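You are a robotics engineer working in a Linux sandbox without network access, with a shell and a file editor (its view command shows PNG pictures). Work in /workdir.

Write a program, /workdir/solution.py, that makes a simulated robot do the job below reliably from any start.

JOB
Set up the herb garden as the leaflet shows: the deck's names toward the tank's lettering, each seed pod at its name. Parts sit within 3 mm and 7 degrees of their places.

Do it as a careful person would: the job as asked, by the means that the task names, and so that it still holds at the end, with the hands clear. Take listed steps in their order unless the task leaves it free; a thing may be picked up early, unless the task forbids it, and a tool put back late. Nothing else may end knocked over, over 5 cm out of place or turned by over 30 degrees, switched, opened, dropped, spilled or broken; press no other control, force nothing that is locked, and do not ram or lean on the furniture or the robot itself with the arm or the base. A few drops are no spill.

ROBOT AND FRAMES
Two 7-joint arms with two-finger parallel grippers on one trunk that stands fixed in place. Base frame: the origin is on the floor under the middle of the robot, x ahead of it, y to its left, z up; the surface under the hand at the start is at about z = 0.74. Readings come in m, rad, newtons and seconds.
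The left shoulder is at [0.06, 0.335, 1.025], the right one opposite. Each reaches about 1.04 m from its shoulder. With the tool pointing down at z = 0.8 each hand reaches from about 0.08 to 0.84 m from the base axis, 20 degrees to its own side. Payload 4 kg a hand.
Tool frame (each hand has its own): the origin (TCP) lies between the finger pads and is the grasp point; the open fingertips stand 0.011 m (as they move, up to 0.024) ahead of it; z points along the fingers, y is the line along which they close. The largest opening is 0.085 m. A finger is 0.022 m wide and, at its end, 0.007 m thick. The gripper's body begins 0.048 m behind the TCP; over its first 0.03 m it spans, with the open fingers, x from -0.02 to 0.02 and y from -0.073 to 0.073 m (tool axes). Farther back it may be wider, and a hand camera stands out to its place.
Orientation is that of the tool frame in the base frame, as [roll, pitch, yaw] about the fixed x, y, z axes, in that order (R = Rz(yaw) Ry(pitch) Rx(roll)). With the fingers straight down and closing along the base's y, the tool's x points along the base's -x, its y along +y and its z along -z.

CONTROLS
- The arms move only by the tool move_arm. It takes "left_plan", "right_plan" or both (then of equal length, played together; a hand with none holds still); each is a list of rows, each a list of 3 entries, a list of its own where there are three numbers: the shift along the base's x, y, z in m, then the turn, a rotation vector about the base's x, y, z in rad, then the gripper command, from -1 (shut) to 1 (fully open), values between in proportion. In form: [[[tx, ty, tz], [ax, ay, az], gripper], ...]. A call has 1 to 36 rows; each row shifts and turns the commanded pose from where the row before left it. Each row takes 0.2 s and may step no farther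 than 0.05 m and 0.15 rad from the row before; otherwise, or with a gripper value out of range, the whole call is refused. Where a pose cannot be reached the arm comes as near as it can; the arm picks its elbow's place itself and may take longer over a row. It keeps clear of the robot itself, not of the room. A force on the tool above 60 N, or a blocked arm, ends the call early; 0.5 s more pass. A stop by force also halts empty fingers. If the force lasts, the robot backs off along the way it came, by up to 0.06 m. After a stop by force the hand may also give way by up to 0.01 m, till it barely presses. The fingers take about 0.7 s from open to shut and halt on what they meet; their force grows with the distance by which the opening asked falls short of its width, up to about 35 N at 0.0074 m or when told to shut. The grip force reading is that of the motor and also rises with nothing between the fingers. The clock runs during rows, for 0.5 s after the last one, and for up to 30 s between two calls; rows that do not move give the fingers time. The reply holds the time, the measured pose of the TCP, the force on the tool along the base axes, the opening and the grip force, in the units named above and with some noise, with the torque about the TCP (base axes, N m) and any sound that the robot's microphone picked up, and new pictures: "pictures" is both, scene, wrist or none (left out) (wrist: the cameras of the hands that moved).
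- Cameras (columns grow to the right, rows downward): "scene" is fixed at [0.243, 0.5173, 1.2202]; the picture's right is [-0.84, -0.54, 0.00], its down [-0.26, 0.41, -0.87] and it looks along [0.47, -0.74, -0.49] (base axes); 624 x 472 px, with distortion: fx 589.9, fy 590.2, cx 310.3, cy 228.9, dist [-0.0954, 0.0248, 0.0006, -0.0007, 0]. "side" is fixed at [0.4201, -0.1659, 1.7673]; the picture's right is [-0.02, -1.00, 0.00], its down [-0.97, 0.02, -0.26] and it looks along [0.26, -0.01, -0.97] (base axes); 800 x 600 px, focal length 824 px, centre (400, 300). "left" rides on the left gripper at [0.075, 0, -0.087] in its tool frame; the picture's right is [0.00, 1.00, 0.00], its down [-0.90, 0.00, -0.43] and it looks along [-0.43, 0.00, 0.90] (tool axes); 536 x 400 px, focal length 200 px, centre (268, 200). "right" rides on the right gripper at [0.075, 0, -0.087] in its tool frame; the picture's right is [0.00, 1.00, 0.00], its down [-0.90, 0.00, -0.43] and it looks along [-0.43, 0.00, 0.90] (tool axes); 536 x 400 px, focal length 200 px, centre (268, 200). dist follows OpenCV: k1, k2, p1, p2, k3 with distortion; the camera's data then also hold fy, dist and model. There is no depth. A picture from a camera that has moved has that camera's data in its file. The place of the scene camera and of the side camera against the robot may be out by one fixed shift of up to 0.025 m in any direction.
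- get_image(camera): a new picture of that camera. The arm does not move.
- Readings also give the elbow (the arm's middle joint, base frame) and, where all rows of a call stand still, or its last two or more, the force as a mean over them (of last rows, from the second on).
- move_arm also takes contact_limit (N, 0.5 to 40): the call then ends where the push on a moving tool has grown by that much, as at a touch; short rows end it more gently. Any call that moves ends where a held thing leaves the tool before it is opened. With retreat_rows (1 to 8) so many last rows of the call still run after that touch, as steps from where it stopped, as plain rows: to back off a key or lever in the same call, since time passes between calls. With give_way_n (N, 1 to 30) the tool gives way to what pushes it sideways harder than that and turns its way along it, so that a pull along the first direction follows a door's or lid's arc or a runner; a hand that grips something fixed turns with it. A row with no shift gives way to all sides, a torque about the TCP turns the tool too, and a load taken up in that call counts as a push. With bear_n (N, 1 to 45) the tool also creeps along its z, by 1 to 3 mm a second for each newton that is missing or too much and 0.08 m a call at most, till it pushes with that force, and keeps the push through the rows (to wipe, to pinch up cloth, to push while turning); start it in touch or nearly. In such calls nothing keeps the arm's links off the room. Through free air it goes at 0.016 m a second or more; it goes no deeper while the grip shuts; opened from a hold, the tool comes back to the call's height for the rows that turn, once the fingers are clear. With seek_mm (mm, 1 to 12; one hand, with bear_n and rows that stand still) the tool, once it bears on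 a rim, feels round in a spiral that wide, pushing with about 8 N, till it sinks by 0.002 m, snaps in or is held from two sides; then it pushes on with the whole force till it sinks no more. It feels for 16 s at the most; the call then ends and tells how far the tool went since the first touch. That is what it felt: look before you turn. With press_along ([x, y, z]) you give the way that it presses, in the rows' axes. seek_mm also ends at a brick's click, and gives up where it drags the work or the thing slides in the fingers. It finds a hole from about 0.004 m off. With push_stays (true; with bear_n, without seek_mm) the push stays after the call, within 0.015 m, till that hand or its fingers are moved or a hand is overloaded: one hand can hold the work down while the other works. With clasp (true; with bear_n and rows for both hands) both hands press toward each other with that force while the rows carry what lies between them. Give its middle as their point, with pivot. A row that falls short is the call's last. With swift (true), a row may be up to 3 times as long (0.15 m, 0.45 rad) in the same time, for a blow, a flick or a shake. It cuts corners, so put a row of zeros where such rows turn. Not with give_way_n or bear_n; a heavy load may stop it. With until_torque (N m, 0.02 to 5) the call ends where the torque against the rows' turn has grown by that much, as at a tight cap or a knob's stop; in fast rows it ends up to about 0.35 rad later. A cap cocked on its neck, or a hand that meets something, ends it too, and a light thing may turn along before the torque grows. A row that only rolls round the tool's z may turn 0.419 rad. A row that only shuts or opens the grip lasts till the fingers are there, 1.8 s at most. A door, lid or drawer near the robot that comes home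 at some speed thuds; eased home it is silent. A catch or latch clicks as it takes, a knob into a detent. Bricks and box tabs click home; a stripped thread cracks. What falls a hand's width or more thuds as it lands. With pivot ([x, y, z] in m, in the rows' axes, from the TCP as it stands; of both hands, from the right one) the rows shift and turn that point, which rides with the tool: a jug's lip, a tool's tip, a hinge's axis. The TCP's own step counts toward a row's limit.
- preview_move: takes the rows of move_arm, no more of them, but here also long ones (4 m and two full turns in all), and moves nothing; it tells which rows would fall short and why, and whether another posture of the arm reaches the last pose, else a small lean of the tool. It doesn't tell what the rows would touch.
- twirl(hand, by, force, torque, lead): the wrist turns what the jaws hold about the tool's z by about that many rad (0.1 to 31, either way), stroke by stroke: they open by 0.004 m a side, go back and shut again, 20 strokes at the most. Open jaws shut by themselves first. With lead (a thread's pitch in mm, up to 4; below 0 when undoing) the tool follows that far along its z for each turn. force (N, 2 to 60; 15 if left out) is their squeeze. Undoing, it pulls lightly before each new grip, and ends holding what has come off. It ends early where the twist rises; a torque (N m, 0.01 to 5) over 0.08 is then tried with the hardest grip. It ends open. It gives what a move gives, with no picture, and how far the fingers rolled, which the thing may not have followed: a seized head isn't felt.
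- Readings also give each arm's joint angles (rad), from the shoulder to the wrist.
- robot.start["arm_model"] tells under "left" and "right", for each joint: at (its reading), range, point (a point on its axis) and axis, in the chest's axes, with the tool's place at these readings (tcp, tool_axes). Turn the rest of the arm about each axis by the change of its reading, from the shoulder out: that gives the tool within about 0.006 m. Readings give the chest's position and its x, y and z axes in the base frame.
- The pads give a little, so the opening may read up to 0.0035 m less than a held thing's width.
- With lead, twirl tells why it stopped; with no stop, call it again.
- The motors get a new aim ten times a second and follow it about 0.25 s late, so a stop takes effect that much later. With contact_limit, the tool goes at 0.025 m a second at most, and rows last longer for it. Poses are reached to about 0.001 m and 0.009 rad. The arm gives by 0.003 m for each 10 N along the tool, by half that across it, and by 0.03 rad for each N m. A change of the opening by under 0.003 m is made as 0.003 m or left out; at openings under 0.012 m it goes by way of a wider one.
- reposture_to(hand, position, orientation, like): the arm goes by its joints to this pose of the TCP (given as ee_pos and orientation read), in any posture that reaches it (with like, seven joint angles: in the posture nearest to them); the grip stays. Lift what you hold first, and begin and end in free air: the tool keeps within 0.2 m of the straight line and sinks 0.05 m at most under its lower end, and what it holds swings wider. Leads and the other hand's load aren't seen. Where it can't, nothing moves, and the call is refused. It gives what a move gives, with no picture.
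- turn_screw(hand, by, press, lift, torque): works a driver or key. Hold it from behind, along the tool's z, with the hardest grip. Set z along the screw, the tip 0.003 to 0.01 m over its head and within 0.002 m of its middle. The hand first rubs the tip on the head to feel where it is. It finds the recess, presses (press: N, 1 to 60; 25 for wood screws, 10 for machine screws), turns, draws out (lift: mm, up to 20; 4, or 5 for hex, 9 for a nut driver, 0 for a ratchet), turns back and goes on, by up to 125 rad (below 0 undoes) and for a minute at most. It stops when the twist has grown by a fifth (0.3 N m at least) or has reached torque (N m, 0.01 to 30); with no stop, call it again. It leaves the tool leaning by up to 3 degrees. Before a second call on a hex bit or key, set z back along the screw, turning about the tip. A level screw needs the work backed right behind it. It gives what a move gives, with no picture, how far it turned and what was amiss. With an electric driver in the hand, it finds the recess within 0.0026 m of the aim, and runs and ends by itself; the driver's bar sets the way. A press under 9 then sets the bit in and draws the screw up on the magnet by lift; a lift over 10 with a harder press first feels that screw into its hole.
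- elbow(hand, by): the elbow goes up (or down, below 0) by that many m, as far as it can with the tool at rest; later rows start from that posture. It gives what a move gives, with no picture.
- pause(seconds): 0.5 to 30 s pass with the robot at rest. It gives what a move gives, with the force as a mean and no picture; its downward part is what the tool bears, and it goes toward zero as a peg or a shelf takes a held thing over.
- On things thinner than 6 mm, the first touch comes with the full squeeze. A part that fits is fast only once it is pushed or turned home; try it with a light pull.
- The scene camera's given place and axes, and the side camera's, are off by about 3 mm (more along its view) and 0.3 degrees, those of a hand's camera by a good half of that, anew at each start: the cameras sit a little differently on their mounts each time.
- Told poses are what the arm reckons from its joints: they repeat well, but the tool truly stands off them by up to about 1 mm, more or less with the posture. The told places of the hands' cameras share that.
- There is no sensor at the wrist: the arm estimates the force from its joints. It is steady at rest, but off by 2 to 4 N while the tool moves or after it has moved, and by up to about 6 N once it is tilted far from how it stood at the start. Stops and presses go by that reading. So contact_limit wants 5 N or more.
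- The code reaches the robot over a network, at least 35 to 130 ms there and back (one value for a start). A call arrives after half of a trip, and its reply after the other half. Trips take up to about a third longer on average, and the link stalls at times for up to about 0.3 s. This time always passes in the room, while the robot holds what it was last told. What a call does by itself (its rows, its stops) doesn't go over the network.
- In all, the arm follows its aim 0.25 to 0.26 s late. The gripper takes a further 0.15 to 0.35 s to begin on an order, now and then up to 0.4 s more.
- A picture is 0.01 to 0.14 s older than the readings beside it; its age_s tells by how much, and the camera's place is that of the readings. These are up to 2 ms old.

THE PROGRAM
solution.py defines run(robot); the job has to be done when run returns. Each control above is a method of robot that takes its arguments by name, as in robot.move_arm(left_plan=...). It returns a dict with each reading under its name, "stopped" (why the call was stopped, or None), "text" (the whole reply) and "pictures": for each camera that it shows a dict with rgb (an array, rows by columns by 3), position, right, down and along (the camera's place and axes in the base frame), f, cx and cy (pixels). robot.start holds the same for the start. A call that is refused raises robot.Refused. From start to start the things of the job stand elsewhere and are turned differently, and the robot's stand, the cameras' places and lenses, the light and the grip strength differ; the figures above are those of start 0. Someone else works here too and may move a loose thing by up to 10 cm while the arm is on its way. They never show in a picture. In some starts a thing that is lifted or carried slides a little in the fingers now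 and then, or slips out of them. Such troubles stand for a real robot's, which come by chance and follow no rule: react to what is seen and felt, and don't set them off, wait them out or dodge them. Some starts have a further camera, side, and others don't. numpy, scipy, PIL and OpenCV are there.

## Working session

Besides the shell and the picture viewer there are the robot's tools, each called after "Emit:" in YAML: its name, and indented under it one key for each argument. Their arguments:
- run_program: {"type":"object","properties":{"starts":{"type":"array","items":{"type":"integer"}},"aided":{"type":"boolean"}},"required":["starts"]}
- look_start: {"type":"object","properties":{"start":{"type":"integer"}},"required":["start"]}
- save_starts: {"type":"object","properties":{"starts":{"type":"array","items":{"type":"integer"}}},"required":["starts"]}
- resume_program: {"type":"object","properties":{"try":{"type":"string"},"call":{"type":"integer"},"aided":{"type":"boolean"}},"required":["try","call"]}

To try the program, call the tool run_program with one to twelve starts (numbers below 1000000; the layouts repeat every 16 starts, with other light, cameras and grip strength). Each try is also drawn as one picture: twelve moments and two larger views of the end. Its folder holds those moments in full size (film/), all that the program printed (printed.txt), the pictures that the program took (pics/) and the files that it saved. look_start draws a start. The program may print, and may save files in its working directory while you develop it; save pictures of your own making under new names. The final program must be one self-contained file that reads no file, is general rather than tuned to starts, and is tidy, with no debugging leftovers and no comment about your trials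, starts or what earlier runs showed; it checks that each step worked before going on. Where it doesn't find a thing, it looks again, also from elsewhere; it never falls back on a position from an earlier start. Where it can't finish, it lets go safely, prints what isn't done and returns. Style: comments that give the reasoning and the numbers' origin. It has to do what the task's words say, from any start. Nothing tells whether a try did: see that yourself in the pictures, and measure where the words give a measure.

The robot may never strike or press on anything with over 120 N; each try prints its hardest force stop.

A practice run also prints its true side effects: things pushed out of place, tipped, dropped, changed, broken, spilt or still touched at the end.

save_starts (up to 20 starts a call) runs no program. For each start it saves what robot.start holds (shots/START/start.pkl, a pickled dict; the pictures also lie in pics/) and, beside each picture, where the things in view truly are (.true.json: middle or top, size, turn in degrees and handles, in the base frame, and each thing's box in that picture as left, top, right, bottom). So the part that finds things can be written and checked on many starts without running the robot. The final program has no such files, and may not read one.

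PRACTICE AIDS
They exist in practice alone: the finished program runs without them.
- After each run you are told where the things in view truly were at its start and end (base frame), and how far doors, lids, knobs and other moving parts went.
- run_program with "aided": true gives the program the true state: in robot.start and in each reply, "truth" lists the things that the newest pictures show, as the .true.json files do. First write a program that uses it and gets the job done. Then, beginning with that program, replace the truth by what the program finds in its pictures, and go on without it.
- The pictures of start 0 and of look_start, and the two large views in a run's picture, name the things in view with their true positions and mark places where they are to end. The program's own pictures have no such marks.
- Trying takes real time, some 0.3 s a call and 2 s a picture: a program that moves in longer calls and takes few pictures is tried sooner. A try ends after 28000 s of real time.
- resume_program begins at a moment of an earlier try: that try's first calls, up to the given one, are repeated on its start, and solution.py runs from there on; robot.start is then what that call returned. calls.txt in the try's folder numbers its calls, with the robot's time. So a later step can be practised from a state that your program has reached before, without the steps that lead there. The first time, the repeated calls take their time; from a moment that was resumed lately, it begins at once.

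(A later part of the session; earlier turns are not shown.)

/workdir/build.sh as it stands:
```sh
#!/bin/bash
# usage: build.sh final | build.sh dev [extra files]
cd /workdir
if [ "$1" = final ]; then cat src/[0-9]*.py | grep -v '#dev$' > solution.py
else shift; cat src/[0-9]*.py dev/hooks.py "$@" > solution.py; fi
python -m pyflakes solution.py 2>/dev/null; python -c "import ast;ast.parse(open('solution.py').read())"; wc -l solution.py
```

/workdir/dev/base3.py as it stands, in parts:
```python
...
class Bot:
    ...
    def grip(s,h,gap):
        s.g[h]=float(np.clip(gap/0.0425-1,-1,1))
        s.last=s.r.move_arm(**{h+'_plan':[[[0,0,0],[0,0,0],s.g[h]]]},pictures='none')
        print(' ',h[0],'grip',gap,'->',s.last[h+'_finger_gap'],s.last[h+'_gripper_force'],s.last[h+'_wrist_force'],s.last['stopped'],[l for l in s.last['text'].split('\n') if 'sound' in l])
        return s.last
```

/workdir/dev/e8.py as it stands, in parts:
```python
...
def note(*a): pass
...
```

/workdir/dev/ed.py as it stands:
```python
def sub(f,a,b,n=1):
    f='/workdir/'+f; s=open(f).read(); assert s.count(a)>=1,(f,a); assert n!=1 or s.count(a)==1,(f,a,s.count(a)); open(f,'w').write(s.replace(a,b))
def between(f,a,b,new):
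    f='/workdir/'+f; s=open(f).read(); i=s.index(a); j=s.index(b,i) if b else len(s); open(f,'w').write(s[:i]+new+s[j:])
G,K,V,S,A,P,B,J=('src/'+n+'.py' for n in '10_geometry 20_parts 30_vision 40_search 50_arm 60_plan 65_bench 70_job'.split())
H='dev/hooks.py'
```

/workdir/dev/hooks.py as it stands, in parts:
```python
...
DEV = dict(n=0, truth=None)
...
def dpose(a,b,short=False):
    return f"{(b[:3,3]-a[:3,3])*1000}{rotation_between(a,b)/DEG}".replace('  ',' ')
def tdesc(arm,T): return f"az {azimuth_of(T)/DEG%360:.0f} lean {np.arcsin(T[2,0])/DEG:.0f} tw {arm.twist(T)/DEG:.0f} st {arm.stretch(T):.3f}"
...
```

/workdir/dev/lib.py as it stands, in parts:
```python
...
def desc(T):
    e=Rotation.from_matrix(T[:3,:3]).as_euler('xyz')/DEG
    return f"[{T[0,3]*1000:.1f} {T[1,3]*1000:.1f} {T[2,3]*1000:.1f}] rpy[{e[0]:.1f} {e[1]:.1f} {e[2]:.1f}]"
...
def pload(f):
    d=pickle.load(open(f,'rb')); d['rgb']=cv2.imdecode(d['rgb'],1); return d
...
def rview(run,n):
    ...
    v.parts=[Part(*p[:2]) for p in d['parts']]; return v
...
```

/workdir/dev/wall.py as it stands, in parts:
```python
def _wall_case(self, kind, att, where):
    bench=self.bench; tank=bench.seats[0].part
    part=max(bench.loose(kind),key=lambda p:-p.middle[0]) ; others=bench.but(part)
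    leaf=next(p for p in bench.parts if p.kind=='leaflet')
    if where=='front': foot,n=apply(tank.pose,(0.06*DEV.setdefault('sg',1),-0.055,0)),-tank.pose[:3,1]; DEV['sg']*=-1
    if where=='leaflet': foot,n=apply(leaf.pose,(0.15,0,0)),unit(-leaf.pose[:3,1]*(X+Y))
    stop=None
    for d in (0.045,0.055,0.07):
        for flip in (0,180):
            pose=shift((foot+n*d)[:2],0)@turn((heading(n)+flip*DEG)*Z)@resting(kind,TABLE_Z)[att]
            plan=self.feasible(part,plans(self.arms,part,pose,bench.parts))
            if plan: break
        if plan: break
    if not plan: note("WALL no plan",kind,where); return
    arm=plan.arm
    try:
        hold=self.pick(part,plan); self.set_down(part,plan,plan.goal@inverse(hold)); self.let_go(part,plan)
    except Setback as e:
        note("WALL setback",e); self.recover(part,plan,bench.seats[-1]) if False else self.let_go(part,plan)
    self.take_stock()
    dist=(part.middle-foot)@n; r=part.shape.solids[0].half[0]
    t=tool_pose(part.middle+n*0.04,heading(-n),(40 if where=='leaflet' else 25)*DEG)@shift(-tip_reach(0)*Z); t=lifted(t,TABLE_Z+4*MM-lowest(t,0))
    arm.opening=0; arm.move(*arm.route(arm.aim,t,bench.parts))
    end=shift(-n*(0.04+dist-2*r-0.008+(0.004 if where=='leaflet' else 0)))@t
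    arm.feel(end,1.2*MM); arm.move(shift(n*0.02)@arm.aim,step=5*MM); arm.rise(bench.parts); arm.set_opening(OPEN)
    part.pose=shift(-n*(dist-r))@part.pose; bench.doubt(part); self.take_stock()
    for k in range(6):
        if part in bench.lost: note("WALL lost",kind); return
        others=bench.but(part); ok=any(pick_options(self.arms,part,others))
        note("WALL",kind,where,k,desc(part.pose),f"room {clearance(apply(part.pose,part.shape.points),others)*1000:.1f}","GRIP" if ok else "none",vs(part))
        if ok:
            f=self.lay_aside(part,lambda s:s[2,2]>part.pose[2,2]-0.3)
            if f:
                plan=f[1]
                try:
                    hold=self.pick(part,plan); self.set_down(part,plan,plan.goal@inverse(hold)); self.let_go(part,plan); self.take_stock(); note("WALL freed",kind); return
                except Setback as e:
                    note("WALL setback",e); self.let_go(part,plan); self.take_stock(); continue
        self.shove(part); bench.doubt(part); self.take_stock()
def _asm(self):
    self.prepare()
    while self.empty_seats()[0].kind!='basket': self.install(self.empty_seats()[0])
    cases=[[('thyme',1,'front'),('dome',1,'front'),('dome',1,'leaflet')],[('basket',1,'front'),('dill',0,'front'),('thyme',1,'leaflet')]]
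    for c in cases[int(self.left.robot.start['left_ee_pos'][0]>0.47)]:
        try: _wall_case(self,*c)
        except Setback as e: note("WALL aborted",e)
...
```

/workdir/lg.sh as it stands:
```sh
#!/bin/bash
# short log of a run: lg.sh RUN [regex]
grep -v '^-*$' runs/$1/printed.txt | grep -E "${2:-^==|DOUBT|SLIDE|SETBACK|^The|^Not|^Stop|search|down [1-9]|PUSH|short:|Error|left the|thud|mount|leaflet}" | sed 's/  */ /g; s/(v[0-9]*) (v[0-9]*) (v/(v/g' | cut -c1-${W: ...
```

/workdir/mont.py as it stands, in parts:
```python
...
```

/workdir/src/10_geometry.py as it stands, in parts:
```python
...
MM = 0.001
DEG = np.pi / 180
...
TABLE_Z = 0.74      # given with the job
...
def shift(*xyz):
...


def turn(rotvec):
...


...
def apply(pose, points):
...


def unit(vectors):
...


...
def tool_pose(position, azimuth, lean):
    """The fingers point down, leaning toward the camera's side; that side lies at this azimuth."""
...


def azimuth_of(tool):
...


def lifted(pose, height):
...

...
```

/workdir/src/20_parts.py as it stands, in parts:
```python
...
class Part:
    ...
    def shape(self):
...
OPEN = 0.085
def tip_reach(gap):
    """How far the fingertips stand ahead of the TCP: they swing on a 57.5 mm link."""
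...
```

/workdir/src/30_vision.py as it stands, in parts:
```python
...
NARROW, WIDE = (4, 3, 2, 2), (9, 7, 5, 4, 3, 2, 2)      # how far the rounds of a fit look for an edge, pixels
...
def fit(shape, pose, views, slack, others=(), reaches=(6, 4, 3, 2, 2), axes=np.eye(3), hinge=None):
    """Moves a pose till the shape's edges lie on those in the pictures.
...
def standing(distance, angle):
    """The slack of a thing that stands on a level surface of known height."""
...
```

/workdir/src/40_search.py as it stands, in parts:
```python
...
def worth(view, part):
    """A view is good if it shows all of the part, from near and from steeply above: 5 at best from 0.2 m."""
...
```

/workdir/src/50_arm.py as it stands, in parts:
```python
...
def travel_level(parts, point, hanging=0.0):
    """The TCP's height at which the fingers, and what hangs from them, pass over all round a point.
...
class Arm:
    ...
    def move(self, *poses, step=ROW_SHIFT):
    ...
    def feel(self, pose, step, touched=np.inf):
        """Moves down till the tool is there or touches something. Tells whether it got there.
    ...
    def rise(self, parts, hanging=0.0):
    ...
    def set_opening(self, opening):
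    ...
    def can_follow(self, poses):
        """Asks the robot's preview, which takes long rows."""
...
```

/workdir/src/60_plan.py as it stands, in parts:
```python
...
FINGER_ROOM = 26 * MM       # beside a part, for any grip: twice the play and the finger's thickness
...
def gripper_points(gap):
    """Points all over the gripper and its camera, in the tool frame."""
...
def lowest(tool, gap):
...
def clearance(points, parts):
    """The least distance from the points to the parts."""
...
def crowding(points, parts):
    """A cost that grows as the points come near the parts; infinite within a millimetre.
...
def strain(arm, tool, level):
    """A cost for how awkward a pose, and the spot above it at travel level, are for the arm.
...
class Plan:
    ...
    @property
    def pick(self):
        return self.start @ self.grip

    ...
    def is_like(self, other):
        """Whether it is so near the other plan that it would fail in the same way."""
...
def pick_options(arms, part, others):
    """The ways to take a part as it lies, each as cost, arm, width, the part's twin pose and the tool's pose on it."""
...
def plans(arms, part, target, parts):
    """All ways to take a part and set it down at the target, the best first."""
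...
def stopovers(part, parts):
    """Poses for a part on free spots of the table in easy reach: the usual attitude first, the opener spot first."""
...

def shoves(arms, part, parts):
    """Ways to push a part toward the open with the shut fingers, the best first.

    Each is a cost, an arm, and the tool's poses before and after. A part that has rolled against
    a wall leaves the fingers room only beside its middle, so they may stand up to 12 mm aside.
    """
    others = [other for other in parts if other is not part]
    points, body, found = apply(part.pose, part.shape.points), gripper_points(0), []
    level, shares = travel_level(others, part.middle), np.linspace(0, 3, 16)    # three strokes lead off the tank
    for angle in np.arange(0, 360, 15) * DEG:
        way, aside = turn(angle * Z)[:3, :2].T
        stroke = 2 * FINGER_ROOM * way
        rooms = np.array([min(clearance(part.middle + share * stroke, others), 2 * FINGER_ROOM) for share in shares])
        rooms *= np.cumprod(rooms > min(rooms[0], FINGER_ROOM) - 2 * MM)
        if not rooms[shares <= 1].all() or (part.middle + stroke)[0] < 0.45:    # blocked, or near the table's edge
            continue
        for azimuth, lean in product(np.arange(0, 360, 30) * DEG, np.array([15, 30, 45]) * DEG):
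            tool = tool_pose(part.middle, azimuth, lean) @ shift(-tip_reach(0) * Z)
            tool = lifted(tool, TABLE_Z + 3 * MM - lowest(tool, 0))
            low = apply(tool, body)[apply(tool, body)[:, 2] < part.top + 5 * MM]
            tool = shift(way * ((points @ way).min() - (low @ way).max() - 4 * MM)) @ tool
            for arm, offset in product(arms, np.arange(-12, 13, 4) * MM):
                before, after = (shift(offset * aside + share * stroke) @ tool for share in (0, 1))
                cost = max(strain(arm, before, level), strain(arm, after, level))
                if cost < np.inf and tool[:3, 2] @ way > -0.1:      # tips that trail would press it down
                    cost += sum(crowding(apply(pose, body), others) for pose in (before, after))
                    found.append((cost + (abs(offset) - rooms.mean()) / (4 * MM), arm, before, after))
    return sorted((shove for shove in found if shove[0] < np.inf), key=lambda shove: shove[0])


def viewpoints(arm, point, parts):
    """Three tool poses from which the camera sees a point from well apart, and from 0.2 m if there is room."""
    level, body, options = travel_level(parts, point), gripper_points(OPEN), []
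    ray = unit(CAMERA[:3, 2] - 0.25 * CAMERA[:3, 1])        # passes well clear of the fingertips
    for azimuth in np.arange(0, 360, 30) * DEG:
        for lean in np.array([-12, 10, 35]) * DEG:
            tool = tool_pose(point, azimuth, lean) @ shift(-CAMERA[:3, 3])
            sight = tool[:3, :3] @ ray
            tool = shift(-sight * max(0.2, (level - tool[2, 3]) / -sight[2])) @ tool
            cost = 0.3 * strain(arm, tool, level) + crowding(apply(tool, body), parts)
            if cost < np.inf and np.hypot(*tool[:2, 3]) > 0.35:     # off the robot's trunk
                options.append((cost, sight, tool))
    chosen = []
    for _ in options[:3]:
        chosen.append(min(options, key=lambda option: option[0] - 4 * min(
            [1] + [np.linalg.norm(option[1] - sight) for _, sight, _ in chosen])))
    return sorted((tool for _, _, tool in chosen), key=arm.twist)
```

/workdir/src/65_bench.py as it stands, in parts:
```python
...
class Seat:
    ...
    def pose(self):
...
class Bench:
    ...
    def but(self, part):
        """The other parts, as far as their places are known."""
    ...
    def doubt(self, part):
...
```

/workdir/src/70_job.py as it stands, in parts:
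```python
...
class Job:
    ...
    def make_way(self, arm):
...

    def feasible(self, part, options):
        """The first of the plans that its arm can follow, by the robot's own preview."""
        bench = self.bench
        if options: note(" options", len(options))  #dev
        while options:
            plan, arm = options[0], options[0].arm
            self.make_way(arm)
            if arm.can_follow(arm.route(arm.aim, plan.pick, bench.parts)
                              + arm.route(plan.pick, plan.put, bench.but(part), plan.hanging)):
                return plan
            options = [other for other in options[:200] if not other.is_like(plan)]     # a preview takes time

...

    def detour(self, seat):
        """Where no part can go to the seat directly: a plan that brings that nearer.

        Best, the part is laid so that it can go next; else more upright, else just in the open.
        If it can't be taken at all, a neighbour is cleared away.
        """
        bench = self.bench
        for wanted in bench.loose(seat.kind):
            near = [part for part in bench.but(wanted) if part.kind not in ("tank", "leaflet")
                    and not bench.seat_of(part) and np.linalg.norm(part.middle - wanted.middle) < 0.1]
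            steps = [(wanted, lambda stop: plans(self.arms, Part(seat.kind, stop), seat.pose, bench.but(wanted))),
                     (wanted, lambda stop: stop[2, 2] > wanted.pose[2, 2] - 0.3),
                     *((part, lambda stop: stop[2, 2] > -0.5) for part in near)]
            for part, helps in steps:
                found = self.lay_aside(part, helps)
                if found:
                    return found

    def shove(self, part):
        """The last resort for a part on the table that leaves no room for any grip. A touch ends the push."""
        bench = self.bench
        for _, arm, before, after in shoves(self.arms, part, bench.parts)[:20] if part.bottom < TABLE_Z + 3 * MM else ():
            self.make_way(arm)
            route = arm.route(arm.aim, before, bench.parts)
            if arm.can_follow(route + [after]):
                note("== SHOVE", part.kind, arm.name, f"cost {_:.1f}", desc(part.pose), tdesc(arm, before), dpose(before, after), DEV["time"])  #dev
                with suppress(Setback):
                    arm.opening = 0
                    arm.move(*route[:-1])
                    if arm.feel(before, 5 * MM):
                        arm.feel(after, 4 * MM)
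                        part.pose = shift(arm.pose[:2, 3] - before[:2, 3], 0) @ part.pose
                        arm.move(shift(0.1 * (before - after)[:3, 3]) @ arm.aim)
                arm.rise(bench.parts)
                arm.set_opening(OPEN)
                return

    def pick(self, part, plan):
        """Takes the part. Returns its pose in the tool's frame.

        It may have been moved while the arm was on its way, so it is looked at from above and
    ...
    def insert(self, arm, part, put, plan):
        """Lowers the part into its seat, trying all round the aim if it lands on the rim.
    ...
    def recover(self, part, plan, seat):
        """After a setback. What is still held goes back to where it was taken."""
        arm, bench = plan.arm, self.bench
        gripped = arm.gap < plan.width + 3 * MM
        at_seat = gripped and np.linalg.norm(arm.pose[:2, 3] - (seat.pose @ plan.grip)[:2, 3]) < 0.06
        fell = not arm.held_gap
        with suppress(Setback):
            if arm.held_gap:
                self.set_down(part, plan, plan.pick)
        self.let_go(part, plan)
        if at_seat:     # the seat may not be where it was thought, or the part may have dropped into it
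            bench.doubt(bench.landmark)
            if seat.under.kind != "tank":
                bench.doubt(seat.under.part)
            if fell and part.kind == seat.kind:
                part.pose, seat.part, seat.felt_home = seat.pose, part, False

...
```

Emit:
run_program:
  starts: [8,1]
  aided: true

```text
start 8: the program ran to its end; ended at 677 s after 322 calls; force stops 0; side effects: none; picture: runs/030_start8/film.png
truly, at the start (base frame, m): garden tank middle [0.713, -0.165, 0.77], turned -76.0 degrees; water pump middle [0.462, 0.039, 0.763], turned -95.0 degrees; planting deck middle [0.493, -0.175, 0.754], turned -91.0 degrees; grow basket middle [0.794, 0.024, 0.759], turned -86.0 degrees; basil pod middle [0.46, -0.429, 0.764], turned -94.0 degrees; grow dome middle [0.598, -0.364, 0.758], turned -50.0 degrees; grow basket middle [0.649, 0.06, 0.759], turned -112.0 degrees; dill pod middle [0.536, -0.354, 0.764], turned -74.0 degrees; grow dome middle [0.586, -0.456, 0.758], turned -87.0 degrees; grow basket middle [0.847, -0.024, 0.759], turned -88.0 degrees; chive pod middle [0.483, -0.351, 0.764], turned -96.0 degrees; grow dome middle [0.738, -0.369, 0.758], turned -83.0 degrees; grow basket middle [0.613, 0.168, 0.759], turned -114.0 degrees; thyme pod middle [0.651, -0.444, 0.764], turned -78.0 degrees; grow dome middle [0.757, -0.445, 0.758], turned -57.0 degrees; lamp post middle [0.52, 0.087, 0.747], turned 9.0 degrees
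truly, at the end (base frame, m): garden tank middle [0.707, -0.152, 0.77], turned -82.0 degrees; water pump middle [0.693, -0.154, 0.767], turned -82.0 degrees; planting deck middle [0.694, -0.153, 0.807], turned -82.0 degrees; grow basket middle [0.794, 0.024, 0.759], turned -86.0 degrees; basil pod middle [0.46, -0.429, 0.764], turned -94.0 degrees; grow dome middle [0.598, -0.364, 0.758], turned -50.0 degrees; grow basket middle [0.649, 0.06, 0.759], turned -112.0 degrees; dill pod middle [0.536, -0.354, 0.764], turned -74.0 degrees; grow dome middle [0.498, -0.169, 0.758], turned 55.0 degrees; grow basket middle [0.847, -0.024, 0.759], turned -88.0 degrees; chive pod middle [0.483, -0.351, 0.764], turned -96.0 degrees; grow dome middle [0.738, -0.369, 0.758], turned -83.0 degrees; grow basket middle [0.613, 0.168, 0.759], turned -114.0 degrees; thyme pod middle [0.627, -0.3, 0.751], turned -13.0 degrees; grow dome middle [0.757, -0.445, 0.758], turned -57.0 degrees; lamp post middle [0.52, 0.087, 0.747], turned 9.0 degrees
ace: basket, basket, basket, basket, basil, dill, chive, thyme, dome, dome, dome, dome, post, hood

start 1: the program ran to its end; ended at 813 s after 345 calls; force stops 0; side effects: none; picture: runs/030_start1/film.png
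truly, at the start (base frame, m): garden tank middle [0.71, -0.172, 0.77], turned -77.0 degrees; water pump middle [0.474, 0.069, 0.763], turned -70.0 degrees; planting deck middle [0.497, -0.164, 0.754], turned -86.0 degrees; grow basket middle [0.654, 0.032, 0.759], turned -73.0 degrees; basil pod middle [0.563, -0.444, 0.764], turned -111.0 degrees; grow dome middle [0.597, -0.363, 0.758], turned -93.0 degrees; grow basket middle [0.672, 0.116, 0.759], turned -77.0 degrees; dill pod middle [0.653, -0.372, 0.764], turned -65.0 degrees; grow dome middle [0.64, -0.435, 0.758], turned -70.0 degrees; grow basket middle [0.811, 0.065, 0.759], turned -118.0 degrees; chive pod middle [0.47, -0.335, 0.764], turned -97.0 degrees; grow dome middle [0.778, -0.364, 0.758], turned -105.0 degrees; grow basket middle [0.718, 0.052, 0.759], turned -112.0 degrees; thyme pod middle [0.542, -0.37, 0.764], turned -87.0 degrees; grow dome middle [0.71, -0.371, 0.758], turned -82.0 degrees; lamp post middle [0.582, 0.087, 0.747], turned 12.0 degrees
truly, at the end (base frame, m): garden tank middle [0.71, -0.172, 0.77], turned -77.0 degrees; water pump middle [0.697, -0.175, 0.767], turned -78.0 degrees; planting deck middle [0.697, -0.175, 0.807], turned -77.0 degrees; grow basket middle [0.603, -0.17, 0.756], turned -70.0 degrees; basil pod middle [0.563, -0.444, 0.764], turned -111.0 degrees; grow dome middle [0.597, -0.363, 0.758], turned -93.0 degrees; grow basket middle [0.672, 0.116, 0.759], turned -77.0 degrees; dill pod middle [0.62, -0.133, 0.764], turned -44.0 degrees; grow dome middle [0.64, -0.435, 0.758], turned -70.0 degrees; grow basket middle [0.811, 0.065, 0.759], turned -118.0 degrees; chive pod middle [0.47, -0.335, 0.764], turned -97.0 degrees; grow dome middle [0.778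, -0.364, 0.758], turned -105.0 degrees; grow basket middle [0.718, 0.052, 0.759], turned -112.0 degrees; thyme pod middle [0.542, -0.37, 0.764], turned -87.0 degrees; grow dome middle [0.71, -0.371, 0.758], turned -82.0 degrees; lamp post middle [0.582, 0.087, 0.747], turned 12.0 degrees
ace: basket, basket, basket, basket, basil, dill, chive, thyme, dome, dome, dome, dome, post, hood
```

```bash
cd /workdir && for s in 8 1; do echo == $s; W=210 ./lg.sh 030_start$s 'WALL|SHOVE|DOUBT|TOUCH|Error' | sed 's/ (v[0-9]*)//g'; done
```

```text
== 8
WALL thyme front 0 [660.4 -283.8 751.5 | 90.0 0.0 -166.0] room -1.2 none <[-0.4 0.3 0.5] yaw -166.0/-179 tilt 90.0/87 z 0.736>
== SHOVE thyme right cost -1.4 [660.4 -283.8 751.5 | 90.0 0.0 -166.0] az 0 lean 15 tw -26 st 0.502 [ 13.5 -50.2 0. ][0. 0. 0.] 251.7
WALL thyme front 1 [674.3 -333.8 751.5 | 90.0 -0.0 -161.8] room -0.9 none <[-0.1 -0.1 0.5] yaw -161.8/-175 tilt 90.0/87 z 0.736>
== SHOVE thyme right cost -8.6 [674.3 -333.8 751.5 | 90.0 -0.0 -161.8] az 60 lean 30 tw 45 st 0.576 [-45. 26. 0.][0. 0. 0.] 296.7
WALL thyme front 2 [620.2 -323.2 751.5 | 90.0 -0.0 165.0] room 22.9 GRIP <[-0.6 -0.1 0.5] yaw 165.0/-13 tilt 90.0/87 z 0.734>
 ! right 355.9 TOUCH6 []
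 ! right 358.1 TOUCH2 []
 ! right 360.2 TOUCH2 []
WALL setback the fingers met something
WALL thyme front 3 [620.2 -323.2 751.5 | 90.0 0.0 165.0] room 22.9 GRIP <[-0.6 -0.1 0.5] yaw 165.0/-13 tilt 90.0/87 z 0.734>
 ! right 393.1 TOUCH7 []
 ! right 395.2 TOUCH2 []
WALL setback the fingers met something
WALL thyme front 4 [620.1 -323.2 751.5 | 90.0 -0.0 164.6] room 23.0 GRIP <[-0.5 -0.1 0.5] yaw 164.6/-13 tilt 90.0/87 z 0.734>
 ! right 427.8 TOUCH7 []
 ! right 429.9 TOUCH2 []
WALL setback the fingers met something
WALL thyme front 5 [620.1 -323.3 751.5 | 90.0 -0.0 164.9] room 22.8 GRIP <[-0.7 -0.2 0.5] yaw 164.9/-13 tilt 90.0/87 z 0.734>
 ! right 462.4 TOUCH7 []
 ! right 464.4 TOUCH2 []
WALL setback the fingers met something
 DOUBT deck m0.34 n255 <[ 5.8 -15.3 0.5] yaw -76.6/-82 tilt 0.0/0 z 0.793>
WALL dome front 0 [613.7 -140.0 761.6 | 90.0 0.0 -168.4] room 0.4 none <[-1. 0.8 -0.4] yaw -168.4/11 tilt 90.0/90 z 0.735>
== SHOVE dome right cost -6.2 [613.7 -140.0 761.6 | 90.0 0.0 -168.4] az 330 lean 30 tw -71 st 0.531 [-13.5 -50.2 0. ][0. 0. 0.] 575.0
WALL dome front 1 [618.4 -163.5 761.6 | 90.0 -0.0 -150.4] room 0.5 GRIP <[-0.6 0.3 -0.4] yaw -150.4/30 tilt 90.0/90 z 0.737>
WALL freed dome
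WALL no plan dome leaflet
== 1
WALL basket front 0 [633.9 -284.0 752.4 | 78.0 -0.0 178.2] room 2.8 none <[ 0.5 -0.3 0.4] yaw 178.2/15 tilt 78.0/79 z 0.728>
== SHOVE basket right cost -7.1 [633.9 -284.0 752.4 | 78.0 -0.0 178.2] az 30 lean 15 tw 12 st 0.514 [-26. 45. 0.][0. 0. 0.] 245.6
WALL basket front 1 [620.2 -247.3 752.4 | 78.0 -0.0 159.6] room -0.7 none <[0.7 0.2 0.4] yaw 159.6/-3 tilt 78.0/79 z 0.728>
== SHOVE basket right cost -6.8 [620.2 -247.3 752.4 | 78.0 -0.0 159.6] az 30 lean 15 tw 9 st 0.507 [-26. 45. 0.][0. 0. 0.] 291.9
 ! right 315.6 TOUCH21 []
WALL basket front 2 [600.3 -203.5 752.4 | 78.0 0.0 112.3] room 3.5 none <[ 0.6 -0.4 0.4] yaw 112.3/-49 tilt 78.0/78 z 0.728>
== SHOVE basket right cost -6.9 [600.3 -203.5 752.4 | 78.0 0.0 112.3] az 30 lean 15 tw 5 st 0.501 [-26. 45. 0.][0. 0. 0.] 338.3
WALL basket front 3 [592.4 -168.3 752.4 | 78.0 -0.0 98.3] room 3.9 none <[-0.1 -0.6 0.4] yaw 98.3/-76 tilt 78.0/78 z 0.729>
== SHOVE basket right cost -6.7 [592.4 -168.3 752.4 | 78.0 -0.0 98.3] az 30 lean 15 tw 2 st 0.500 [-26. 45. 0.][0. 0. 0.] 383.6
WALL basket front 4 [588.5 -134.8 752.4 | 78.0 -0.0 79.4] room -0.8 none <[-0.2 -0.3 0.4] yaw 79.4/-95 tilt 78.0/79 z 0.728>
== SHOVE basket right cost -6.3 [588.5 -134.8 752.4 | 78.0 -0.0 79.4] az 0 lean 15 tw -38 st 0.514 [ 0. -52. 0.][0. 0. 0.] 428.7
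WALL basket front 5 [590.4 -182.3 752.4 | 78.0 -0.0 88.9] room 8.1 none <[ 0.1 -0.6 0.4] yaw 88.9/-85 tilt 78.0/79 z 0.728>
== SHOVE basket right cost -8.9 [590.4 -182.3 752.4 | 78.0 -0.0 88.9] az 30 lean 15 tw 4 st 0.503 [-26. 45. 0.][0. 0. 0.] 473.3
 ! right 499.2 TOUCH9 []
WALL dill front 0 [619.2 -133.2 740.0 | 0.0 -0.0 0.0] room -0.1 none <[-0.8 -0.2 -0.1] yaw 0.0/-44 tilt 0.0/3 z 0.74>
WALL dill front 1 [619.0 -133.2 740.0 | -0.0 -0.0 0.0] room 0.1 none <[-1. -0.2 -0.1] yaw 0.0/-44 tilt 0.0/3 z 0.74>
WALL dill front 2 [619.4 -133.3 740.0 | 0.0 -0.0 -0.0] room -0.2 none <[-0.6 -0.3 -0.1] yaw -0.0/-44 tilt 0.0/3 z 0.74>
WALL dill front 3 [619.4 -133.1 740.0 | 0.0 -0.0 0.0] room -0.3 none <[-0.6 -0.1 -0.1] yaw 0.0/-44 tilt 0.0/3 z 0.74>
WALL dill front 4 [619.3 -133.1 740.0 | -0.0 -0.0 -0.0] room -0.2 none <[-0.7 -0.1 -0.1] yaw -0.0/-44 tilt 0.0/3 z 0.74>
WALL dill front 5 [619.3 -133.2 740.0 | -0.0 -0.0 0.0] room -0.2 none <[-0.7 -0.2 -0.1] yaw 0.0/-44 tilt 0.0/3 z 0.74>
WALL no plan thyme leaflet
```

```bash
cd /workdir && grep -v '^-*$' runs/030_start8/printed.txt | grep -n -A12 'WALL thyme front 2' | cut -c1-170; cat > dev/e9.py <<'EOF'
import sys; sys.path.insert(0,'/workdir/dev')
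from lib import *
run='030_start8'
for n in range(30,60):
    d=pload(f'runs/{run}/v{n:03d}.pkl')
    if 340<d['time']<357:
        v=rview(run,n); T=d['tool']; print(n,d['time'],desc(T),azimuth_of(T)/DEG,np.arcsin(T[2,0])/DEG,T[2,1],d['gap'])
        for dz in range(0,130,10):
            P=apply(lifted(T,-dz*MM),gripper_points(round(d['gap'],3)))
            print(dz,[(p.kind,round(clearance(P,[p])*1000,1)) for p in v.parts if clearance(P,[p])<0.012], round(P[:,2].min(),3))
        cv2.imwrite('/tmp/m.png',cv2.resize(d['rgb'][:,:,::-1],None,fx=1.5,fy=1.5))
EOF
python dev/e9.py
```

```text
56:WALL thyme front 2 [620.2 -323.2 751.5 | 90.0 -0.0 165.0] room 22.9 GRIP <[-0.6 -0.1 0.5] yaw 165.0/-13 tilt 90.0/87 z 0.734>
57- options 70
58-  (v038) refit thyme m0.94 n52 [-0.  0.1 -0. ][ 0. -0. 0.] <[-0.7 -0.  0.5] yaw -15.0/-13 tilt 90.0/87 z 0.734>
59-   ! right 355.9 TOUCH6 []
60-   ! right 358.1 TOUCH2 []
61-   ! right 360.2 TOUCH2 []
62-WALL setback the fingers met something
63-  (v039)  (v040)  (v041) search thyme m0.92 n82  <[-0.6 -0.1 0.5] yaw 165.0/-13 tilt 90.0/87 z 0.734>
64-WALL thyme front 3 [620.2 -323.2 751.5 | 90.0 0.0 165.0] room 22.9 GRIP <[-0.6 -0.1 0.5] yaw 165.0/-13 tilt 90.0/87 z 0.734>
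65- options 70
66-  (v042) refit thyme m0.91 n57 [ 0.1 0.3 -0. ][ 0. -0. -0.5] <[-0.3 0.1 0.5] yaw -15.5/-13 tilt 90.0/87 z 0.734>
67-   ! right 393.1 TOUCH7 []
68-   ! right 395.2 TOUCH2 []
37 341.6 [638.8 -285.0 868.2] rpy[-180.0 11.7 149.9] 149.87888001611114 -11.688339020668842 -0.0005803643277933826 0.085
0 [] 0.855
10 [] 0.845
20 [] 0.835
30 [] 0.825
40 [('deck', np.float64(11.5))] 0.815
50 [('deck', np.float64(2.5)), ('tank', np.float64(5.9))] 0.805
60 [('deck', np.float64(-1.3)), ('tank', np.float64(-0.9))] 0.795
70 [('deck', np.float64(-2.7)), ('tank', np.float64(-1.1))] 0.785
80 [('deck', np.float64(-1.9)), ('tank', np.float64(-1.2))] 0.775
90 [('deck', np.float64(-1.3)), ('tank', np.float64(-1.2))] 0.765
100 [('deck', np.float64(-3.3)), ('tank', np.float64(-1.2))] 0.755
110 [('deck', np.float64(-3.4)), ('tank', np.float64(-1.4))] 0.745
120 [('deck', np.float64(-3.5)), ('tank', np.float64(-1.4))] 0.735
38 352.9 [628.2 -282.0 868.5] rpy[164.0 -19.6 80.4] 74.88593831927389 19.595156593474144 0.25998190231715856 0.0347
0 [] 0.837
10 [] 0.827
20 [] 0.817
30 [] 0.807
40 [] 0.797
50 [('deck', np.float64(8.2)), ('tank', np.float64(10.3))] 0.787
60 [('deck', np.float64(7.8)), ('tank', np.float64(7.1))] 0.777
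70 [('deck', np.float64(10.8)), ('tank', np.float64(7.1)), ('thyme', np.float64(10.6))] 0.767
80 [('tank', np.float64(7.1)), ('thyme', np.float64(3.8))] 0.757
90 [('tank', np.float64(7.1)), ('thyme', np.float64(1.9))] 0.747
100 [('deck', np.float64(5.6)), ('tank', np.float64(7.1)), ('thyme', np.float64(4.5))] 0.737
110 [('deck', np.float64(5.0)), ('tank', np.float64(5.1)), ('thyme', np.float64(5.0))] 0.727
120 [('deck', np.float64(6.0)), ('tank', np.float64(4.8)), ('thyme', np.float64(2.4))] 0.717
```

View /tmp/m.png

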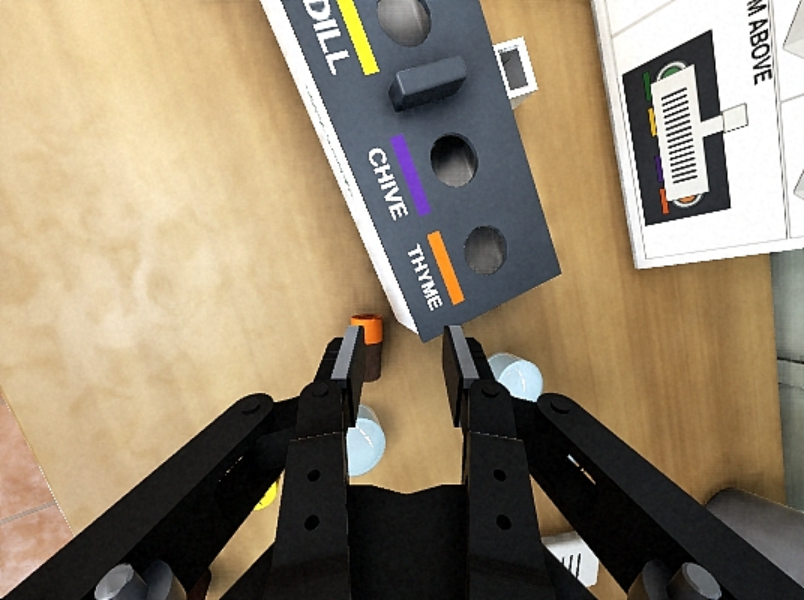

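```bash
cd /workdir && cat > dev/e9.py <<'EOF'
import sys; sys.path.insert(0,'/workdir/dev')
from lib import *
run='030_start8'
for n in range(22,56):
    v=rview(run,n); deck=[p for p in v.parts if p.kind=='deck']
    if not deck: continue
    deck=deck[0]; oth=[p for p in v.parts if p is not deck]
    f=fit(deck.shape,deck.pose,[v],standing(2*MM,2*DEG),oth,NARROW); g=fit(deck.shape,deck.pose,[v],standing(10*MM,10*DEG),oth,(15,12,9,7,5,3,2))
    t=[t for t in v.d['truth'] or [] if 'deck' in t['name']]
    print(n,v.d['time'],f'worth {worth(v,deck):.1f} narrow {f.match:.2f} wide {g.match:.2f}',((g.pose-deck.pose)[:2,3]*1000).round(1), (np.array(t[0]['centre'][:2])-deck.pose[:2,3]).round(4)*1000 if t else '')
EOF
python dev/e9.py
```

```text
22 149.0 worth 4.2 narrow 0.06 wide 0.06 [4.8 7.1] [1.7 2.4]
23 160.2 worth 4.9 narrow 0.83 wide 0.83 [ 0.4 -0.5] [ 1.6 -1.1]
24 169.8 worth 0.8 narrow 0.78 wide 0.78 [0.7 0.9] [ 1.2 -0.7]
25 175.7 worth 0.0 narrow 0.62 wide 0.52 [0.1 5.6] [ 1.2 -0.7]
26 202.0 worth 1.7 narrow 0.72 wide 0.72 [2.1 0.4] [2.2 0.3]
27 206.3 worth 1.9 narrow 0.79 wide 0.79 [1.8 0.3] [2.2 0.3]
28 212.1 worth 1.5 narrow 0.76 wide 0.76 [1.6 0.7] [2.2 0.3]
29 241.6 worth 2.0 narrow 0.88 wide 0.88 [1.6 0.7] [2.2 0.3]
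30 245.9 worth 2.8 narrow 0.78 wide 0.78 [1.7 0.5] [2.2 0.3]
31 251.7 worth 2.2 narrow 0.73 wide 0.73 [1.9 0.7] [2.2 0.3]
32 286.5 worth 1.0 narrow 0.82 wide 0.82 [1.6 0.7] [2.2 0.3]
33 291.6 worth 1.2 narrow 0.81 wide 0.81 [2.2 0.7] [2.2 0.3]
34 296.7 worth 1.5 narrow 0.69 wide 0.69 [2.1 0.7] [2.2 0.3]
35 331.4 worth 1.2 narrow 0.30 wide 0.31 [-4.1 -3.8] [-6.8 15.3]
36 336.5 worth 0.8 narrow 0.01 wide 0.29 [-4.8  0.1] [-6.8 15.3]
37 341.6 worth 1.6 narrow 0.30 wide 0.73 [-6.8 15.6] [-6.8 15.3]
38 352.9 worth 1.9 narrow 0.32 wide 0.71 [-6.8 15.2] [-6.8 15.3]
39 369.2 worth 0.6 narrow 0.29 wide 0.32 [-2.6 -7.3] [-5.8 15.3]
40 374.3 worth 0.5 narrow 0.35 wide 0.27 [  1.3 -35.8] [-5.8 15.3]
41 379.3 worth 1.1 narrow 0.33 wide 0.34 [-4.2  1.8] [-5.8 15.3]
42 389.7 worth 1.8 narrow 0.33 wide 0.72 [-6.  15.7] [-5.8 15.3]
43 404.1 worth 0.6 narrow 0.29 wide 0.32 [-2.6 -7.7] [-5.8 15.3]
44 409.2 worth 0.5 narrow 0.35 wide 0.33 [-3.  -2.8] [-5.8 15.3]
45 414.3 worth 1.1 narrow 0.32 wide 0.32 [-3.8  0.9] [-5.8 15.3]
46 424.5 worth 1.8 narrow 0.32 wide 0.73 [-6.  15.8] [-5.8 15.3]
47 438.8 worth 0.6 narrow 0.30 wide 0.33 [-2.8 -7.2] [-5.8 15.3]
48 443.9 worth 0.5 narrow 0.34 wide 0.32 [-3.3 -1.9] [-5.8 15.3]
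49 448.9 worth 1.1 narrow 0.33 wide 0.34 [-4.2  3.1] [-5.8 15.3]
50 458.9 worth 1.8 narrow 0.32 wide 0.75 [-5.9 15.9] [-5.8 15.3]
51 473.3 worth 0.6 narrow 0.29 wide 0.32 [-2.6 -7.2] [-5.8 15.3]
52 478.4 worth 0.5 narrow 0.35 wide 0.27 [  1.6 -36. ] [-5.8 15.3]
53 483.5 worth 1.1 narrow 0.33 wide 0.30 [-2.3 -8.4] [-5.8 15.3]
54 494.3 worth 0.6 narrow 0.28 wide 0.77 [-5.5 16.8] [-5.8 15.3]
55 502.7 worth 0.0 narrow 0.01 wide 0.93 [-4.6 16.3] [-5.8 15.3]
```

```bash
cd /workdir && cat > /tmp/ed7.py <<'EOF'
import sys; sys.path.insert(0,'/workdir/dev')
from ed import *
between(P,'def shoves(','def viewpoints(','''def open_ways(part, others):
    """The level strokes along which a part can slide, each with the mean room that it gains there.

    The room is followed for three strokes, which lead from the middle of the tank's wall to its end.
    It is measured from the part shrunk by a fifth, so that sliding along a wall counts as free.
    """
    core = part.middle + 0.8 * (apply(part.pose, part.shape.points) - part.middle)
    shares = np.linspace(0, 3, 16)
    for angle in np.arange(0, 360, 15) * DEG:
        stroke = 2 * FINGER_ROOM * turn(angle * Z)[:3, 0]
        rooms = np.array([min(clearance(core + share * stroke, others), FINGER_ROOM) for share in shares])
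        rooms *= np.cumprod(rooms > min(rooms[0], 5 * MM) - MM)
        if rooms[shares <= 1].all() and (part.middle + stroke)[0] > 0.45:       # well short of the table's edge
            yield stroke, rooms.mean()


def shoves(arms, part, others):
    """Ways to push a part toward the open with the shut fingers, the best first.

    Each is a cost, an arm, and the tool's poses before and after. A part that has rolled against
    a wall leaves the fingers room only beside its middle, so they may stand up to 12 mm aside.
    """
    points, body, found = apply(part.pose, part.shape.points), gripper_points(0), []
    level = travel_level(others, part.middle)
    for (stroke, gain), azimuth, lean in product(open_ways(part, others), range(0, 360, 30), (15, 30, 45)):
        way, tool = unit(stroke), tool_pose(part.middle, azimuth * DEG, lean * DEG) @ shift(-tip_reach(0) * Z)
        tool = lifted(tool, TABLE_Z + 3 * MM - lowest(tool, 0))
        low = [point for point in apply(tool, body) if point[2] < part.top + 5 * MM]
        tool = shift(way * ((points @ way).min() - (low @ way).max() - 4 * MM)) @ tool      # 4 mm behind the part
        for arm, offset in product(arms, np.arange(-12, 13, 4) * MM):
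            path = [shift(offset * np.cross(Z, way) + share * stroke) @ tool for share in np.linspace(0, 1, 5)]
            cost = max(strain(arm, pose, level) for pose in path[::4]) + (abs(offset) - gain) / (4 * MM)
            if cost < np.inf and tool[:3, 2] @ way > -0.1:      # tips that trail would press it down
                cost += crowding(np.vstack([apply(pose, body) for pose in path]), others)
                found += [(cost, arm, path[0], path[-1])] * bool(cost < np.inf)
    return sorted(found, key=lambda shove: shove[0])


''')
between(J,'    def feasible(self','    def detour(','''    def feasible(self, part, target, failures):
        """The best plan that its arm can follow, by the robot's own preview.

        A plan costs more for each time that its like has failed.
        """
        bench = self.bench
        options = sorted(plans(self.arms, part, target, bench.parts),
                         key=lambda plan: plan.cost + sum(map(plan.is_like, failures)))
        while options:
            plan, arm = options[0], options[0].arm
            self.make_way(arm)
            if arm.can_follow(arm.route(arm.aim, plan.pick, bench.parts)
                              + arm.route(plan.pick, plan.put, bench.but(part), plan.hanging)):
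                return plan
            options = [other for other in options[:200] if not other.is_like(plan)]     # a preview takes time

    def choose(self, seat):
        """A loose part for the seat and a plan for it.

        Seats are filled from the left, so the part that is worst for the right arm goes first.
        """
        loose = self.bench.loose(seat.kind)
        for part in sorted(loose, key=lambda part: -np.linalg.norm(part.middle - self.right.shoulder)):
            plan = self.feasible(part, seat.pose, seat.failures)
            if plan:
                return part, plan

    def lay_aside(self, part, helps, failures):
        """A plan that takes the part to the first stopover that helps."""
        if any(pick_options(self.arms, part, self.bench.but(part))):
            for stop in filter(helps, stopovers(part, self.bench.parts)):
                plan = self.feasible(part, stop, failures)
                if plan:
                    return part, plan

''')
sub(J,'self.lay_aside(part, helps)','self.lay_aside(part, helps, seat.failures)')
between(J,'    def shove(self','    def pick(self','''    def shove(self, part):
        """The last resort for a part on the table that leaves no room for any grip. A touch ends the push."""
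        bench = self.bench
        options = shoves(self.arms, part, bench.but(part)) if part.bottom < TABLE_Z + 3 * MM else []
        for _, arm, before, after in options[:20]:
            self.make_way(arm)
            route = arm.route(arm.aim, before, bench.parts)
            if arm.can_follow(route + [after]):
                note("== SHOVE", part.kind, arm.name, f"cost {_:.1f}", desc(part.pose), tdesc(arm, before), dpose(before, after), DEV["time"])  #dev
                with suppress(Setback):
                    arm.opening = 0
                    arm.move(*route[:-1])
                    if arm.feel(before, 5 * MM):
                        arm.feel(after, 4 * MM)
                        part.pose = shift(arm.pose[:2, 3] - before[:2, 3], 0) @ part.pose
                        arm.move(shift(0.1 * (before - after)[:3, 3]) @ arm.aim)    # off the part, before rising
                arm.rise(bench.parts)
                arm.set_opening(OPEN)
                bench.doubt(bench.landmark)     # the tank slides more easily than a touch is felt
                return

''')
sub(J,'''        if at_seat:     # the seat may not be where it was thought, or the part may have dropped into it
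            bench.doubt(bench.landmark)
''','''        if at_seat or seat.failures:        # the garden may not be where it was thought
            bench.doubt(bench.landmark)
        if at_seat:     # so too the seat, and the part may have dropped into it
''')
sub('dev/wall.py','self.feasible(part,plans(self.arms,part,pose,bench.parts))','self.feasible(part,pose,[])')
sub('dev/wall.py','self.lay_aside(part,lambda s:s[2,2]>part.pose[2,2]-0.3)','self.lay_aside(part,lambda s:s[2,2]>part.pose[2,2]-0.3,[])')
sub('dev/wall.py',"for k in range(6):","for k in range(8):")
sub('dev/wall.py',"for d in (0.045,0.055,0.07):","for d in (0.045,0.07,0.1,0.13):")
sub('dev/wall.py',"foot,n=apply(leaf.pose,(0.15,0,0))","foot,n=apply(leaf.pose,(0.17,0,0))")
sub('dev/wall.py',"cases=[[('thyme',1,'front'),('dome',1,'front'),('dome',1,'leaflet')],[('basket',1,'front'),('dill',0,'front'),('thyme',1,'leaflet')]]",
    "cases=[[('thyme',1,'front'),('dill',0,'front'),('dome',1,'front')],[('basket',1,'front'),('dome',1,'leaflet')]]")
EOF
python /tmp/ed7.py; ./build.sh dev dev/wall.py
```

```text
1917 solution.py
```

Emit:
run_program:
  starts: [8,1]
  aided: true

```text
start 8: the program ran to its end; ended at 1327 s after 500 calls; force stops 0; side effects: none; picture: runs/031_start8/film.png
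truly, at the start (base frame, m): garden tank middle [0.713, -0.165, 0.77], turned -76.0 degrees; water pump middle [0.462, 0.039, 0.763], turned -95.0 degrees; planting deck middle [0.493, -0.175, 0.754], turned -91.0 degrees; grow basket middle [0.794, 0.024, 0.759], turned -86.0 degrees; basil pod middle [0.46, -0.429, 0.764], turned -94.0 degrees; grow dome middle [0.598, -0.364, 0.758], turned -50.0 degrees; grow basket middle [0.649, 0.06, 0.759], turned -112.0 degrees; dill pod middle [0.536, -0.354, 0.764], turned -74.0 degrees; grow dome middle [0.586, -0.456, 0.758], turned -87.0 degrees; grow basket middle [0.847, -0.024, 0.759], turned -88.0 degrees; chive pod middle [0.483, -0.351, 0.764], turned -96.0 degrees; grow dome middle [0.738, -0.369, 0.758], turned -83.0 degrees; grow basket middle [0.613, 0.168, 0.759], turned -114.0 degrees; thyme pod middle [0.651, -0.444, 0.764], turned -78.0 degrees; grow dome middle [0.757, -0.445, 0.758], turned -57.0 degrees; lamp post middle [0.52, 0.087, 0.747], turned 9.0 degrees
truly, at the end (base frame, m): garden tank middle [0.714, -0.165, 0.77], turned -76.0 degrees; water pump middle [0.701, -0.169, 0.767], turned -76.0 degrees; planting deck middle [0.701, -0.169, 0.807], turned -77.0 degrees; grow basket middle [0.794, 0.024, 0.759], turned -86.0 degrees; basil pod middle [0.46, -0.429, 0.764], turned -94.0 degrees; grow dome middle [0.598, -0.364, 0.758], turned -50.0 degrees; grow basket middle [0.649, 0.06, 0.759], turned -112.0 degrees; dill pod middle [0.502, 0.249, 0.764], turned -16.0 degrees; grow dome middle [0.56, -0.245, 0.762], turned 0.0 degrees; grow basket middle [0.847, -0.024, 0.759], turned -88.0 degrees; chive pod middle [0.483, -0.351, 0.764], turned -96.0 degrees; grow dome middle [0.739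, -0.369, 0.758], turned -83.0 degrees; grow basket middle [0.613, 0.168, 0.759], turned -114.0 degrees; thyme pod middle [0.5, -0.169, 0.764], turned -163.0 degrees; grow dome middle [0.757, -0.445, 0.758], turned -57.0 degrees; lamp post middle [0.52, 0.087, 0.747], turned 9.0 degrees
ace: basket, basket, basket, basket, basil, dill, chive, thyme, dome, dome, dome, dome, post, hood

start 1: the program ran to its end; ended at 885 s after 337 calls; force stops 0; side effects: none; picture: runs/031_start1/film.png
truly, at the start (base frame, m): garden tank middle [0.71, -0.172, 0.77], turned -77.0 degrees; water pump middle [0.474, 0.069, 0.763], turned -70.0 degrees; planting deck middle [0.497, -0.164, 0.754], turned -86.0 degrees; grow basket middle [0.654, 0.032, 0.759], turned -73.0 degrees; basil pod middle [0.563, -0.444, 0.764], turned -111.0 degrees; grow dome middle [0.597, -0.363, 0.758], turned -93.0 degrees; grow basket middle [0.672, 0.116, 0.759], turned -77.0 degrees; dill pod middle [0.653, -0.372, 0.764], turned -65.0 degrees; grow dome middle [0.64, -0.435, 0.758], turned -70.0 degrees; grow basket middle [0.811, 0.065, 0.759], turned -118.0 degrees; chive pod middle [0.47, -0.335, 0.764], turned -97.0 degrees; grow dome middle [0.778, -0.364, 0.758], turned -105.0 degrees; grow basket middle [0.718, 0.052, 0.759], turned -112.0 degrees; thyme pod middle [0.542, -0.37, 0.764], turned -87.0 degrees; grow dome middle [0.71, -0.371, 0.758], turned -82.0 degrees; lamp post middle [0.582, 0.087, 0.747], turned 12.0 degrees
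truly, at the end (base frame, m): garden tank middle [0.71, -0.172, 0.77], turned -77.0 degrees; water pump middle [0.697, -0.176, 0.767], turned -77.0 degrees; planting deck middle [0.697, -0.175, 0.807], turned -77.0 degrees; grow basket middle [0.627, -0.192, 0.756], turned 33.0 degrees; basil pod middle [0.563, -0.444, 0.764], turned -111.0 degrees; grow dome middle [0.864, -0.39, 0.762], turned -172.0 degrees; grow basket middle [0.672, 0.116, 0.759], turned -77.0 degrees; dill pod middle [0.653, -0.372, 0.764], turned -65.0 degrees; grow dome middle [0.64, -0.435, 0.758], turned -70.0 degrees; grow basket middle [0.811, 0.065, 0.759], turned -118.0 degrees; chive pod middle [0.47, -0.335, 0.764], turned -97.0 degrees; grow dome middle [0.5, -0.103, 0.758], turned -75.0 degrees; grow basket middle [0.718, 0.052, 0.759], turned -112.0 degrees; thyme pod middle [0.542, -0.37, 0.764], turned -87.0 degrees; grow dome middle [0.713, -0.367, 0.758], turned -82.0 degrees; lamp post middle [0.582, 0.087, 0.747], turned 12.0 degrees
ace: basket, basket, basket, basket, basil, dill, chive, thyme, dome, dome, dome, dome, post, hood
```

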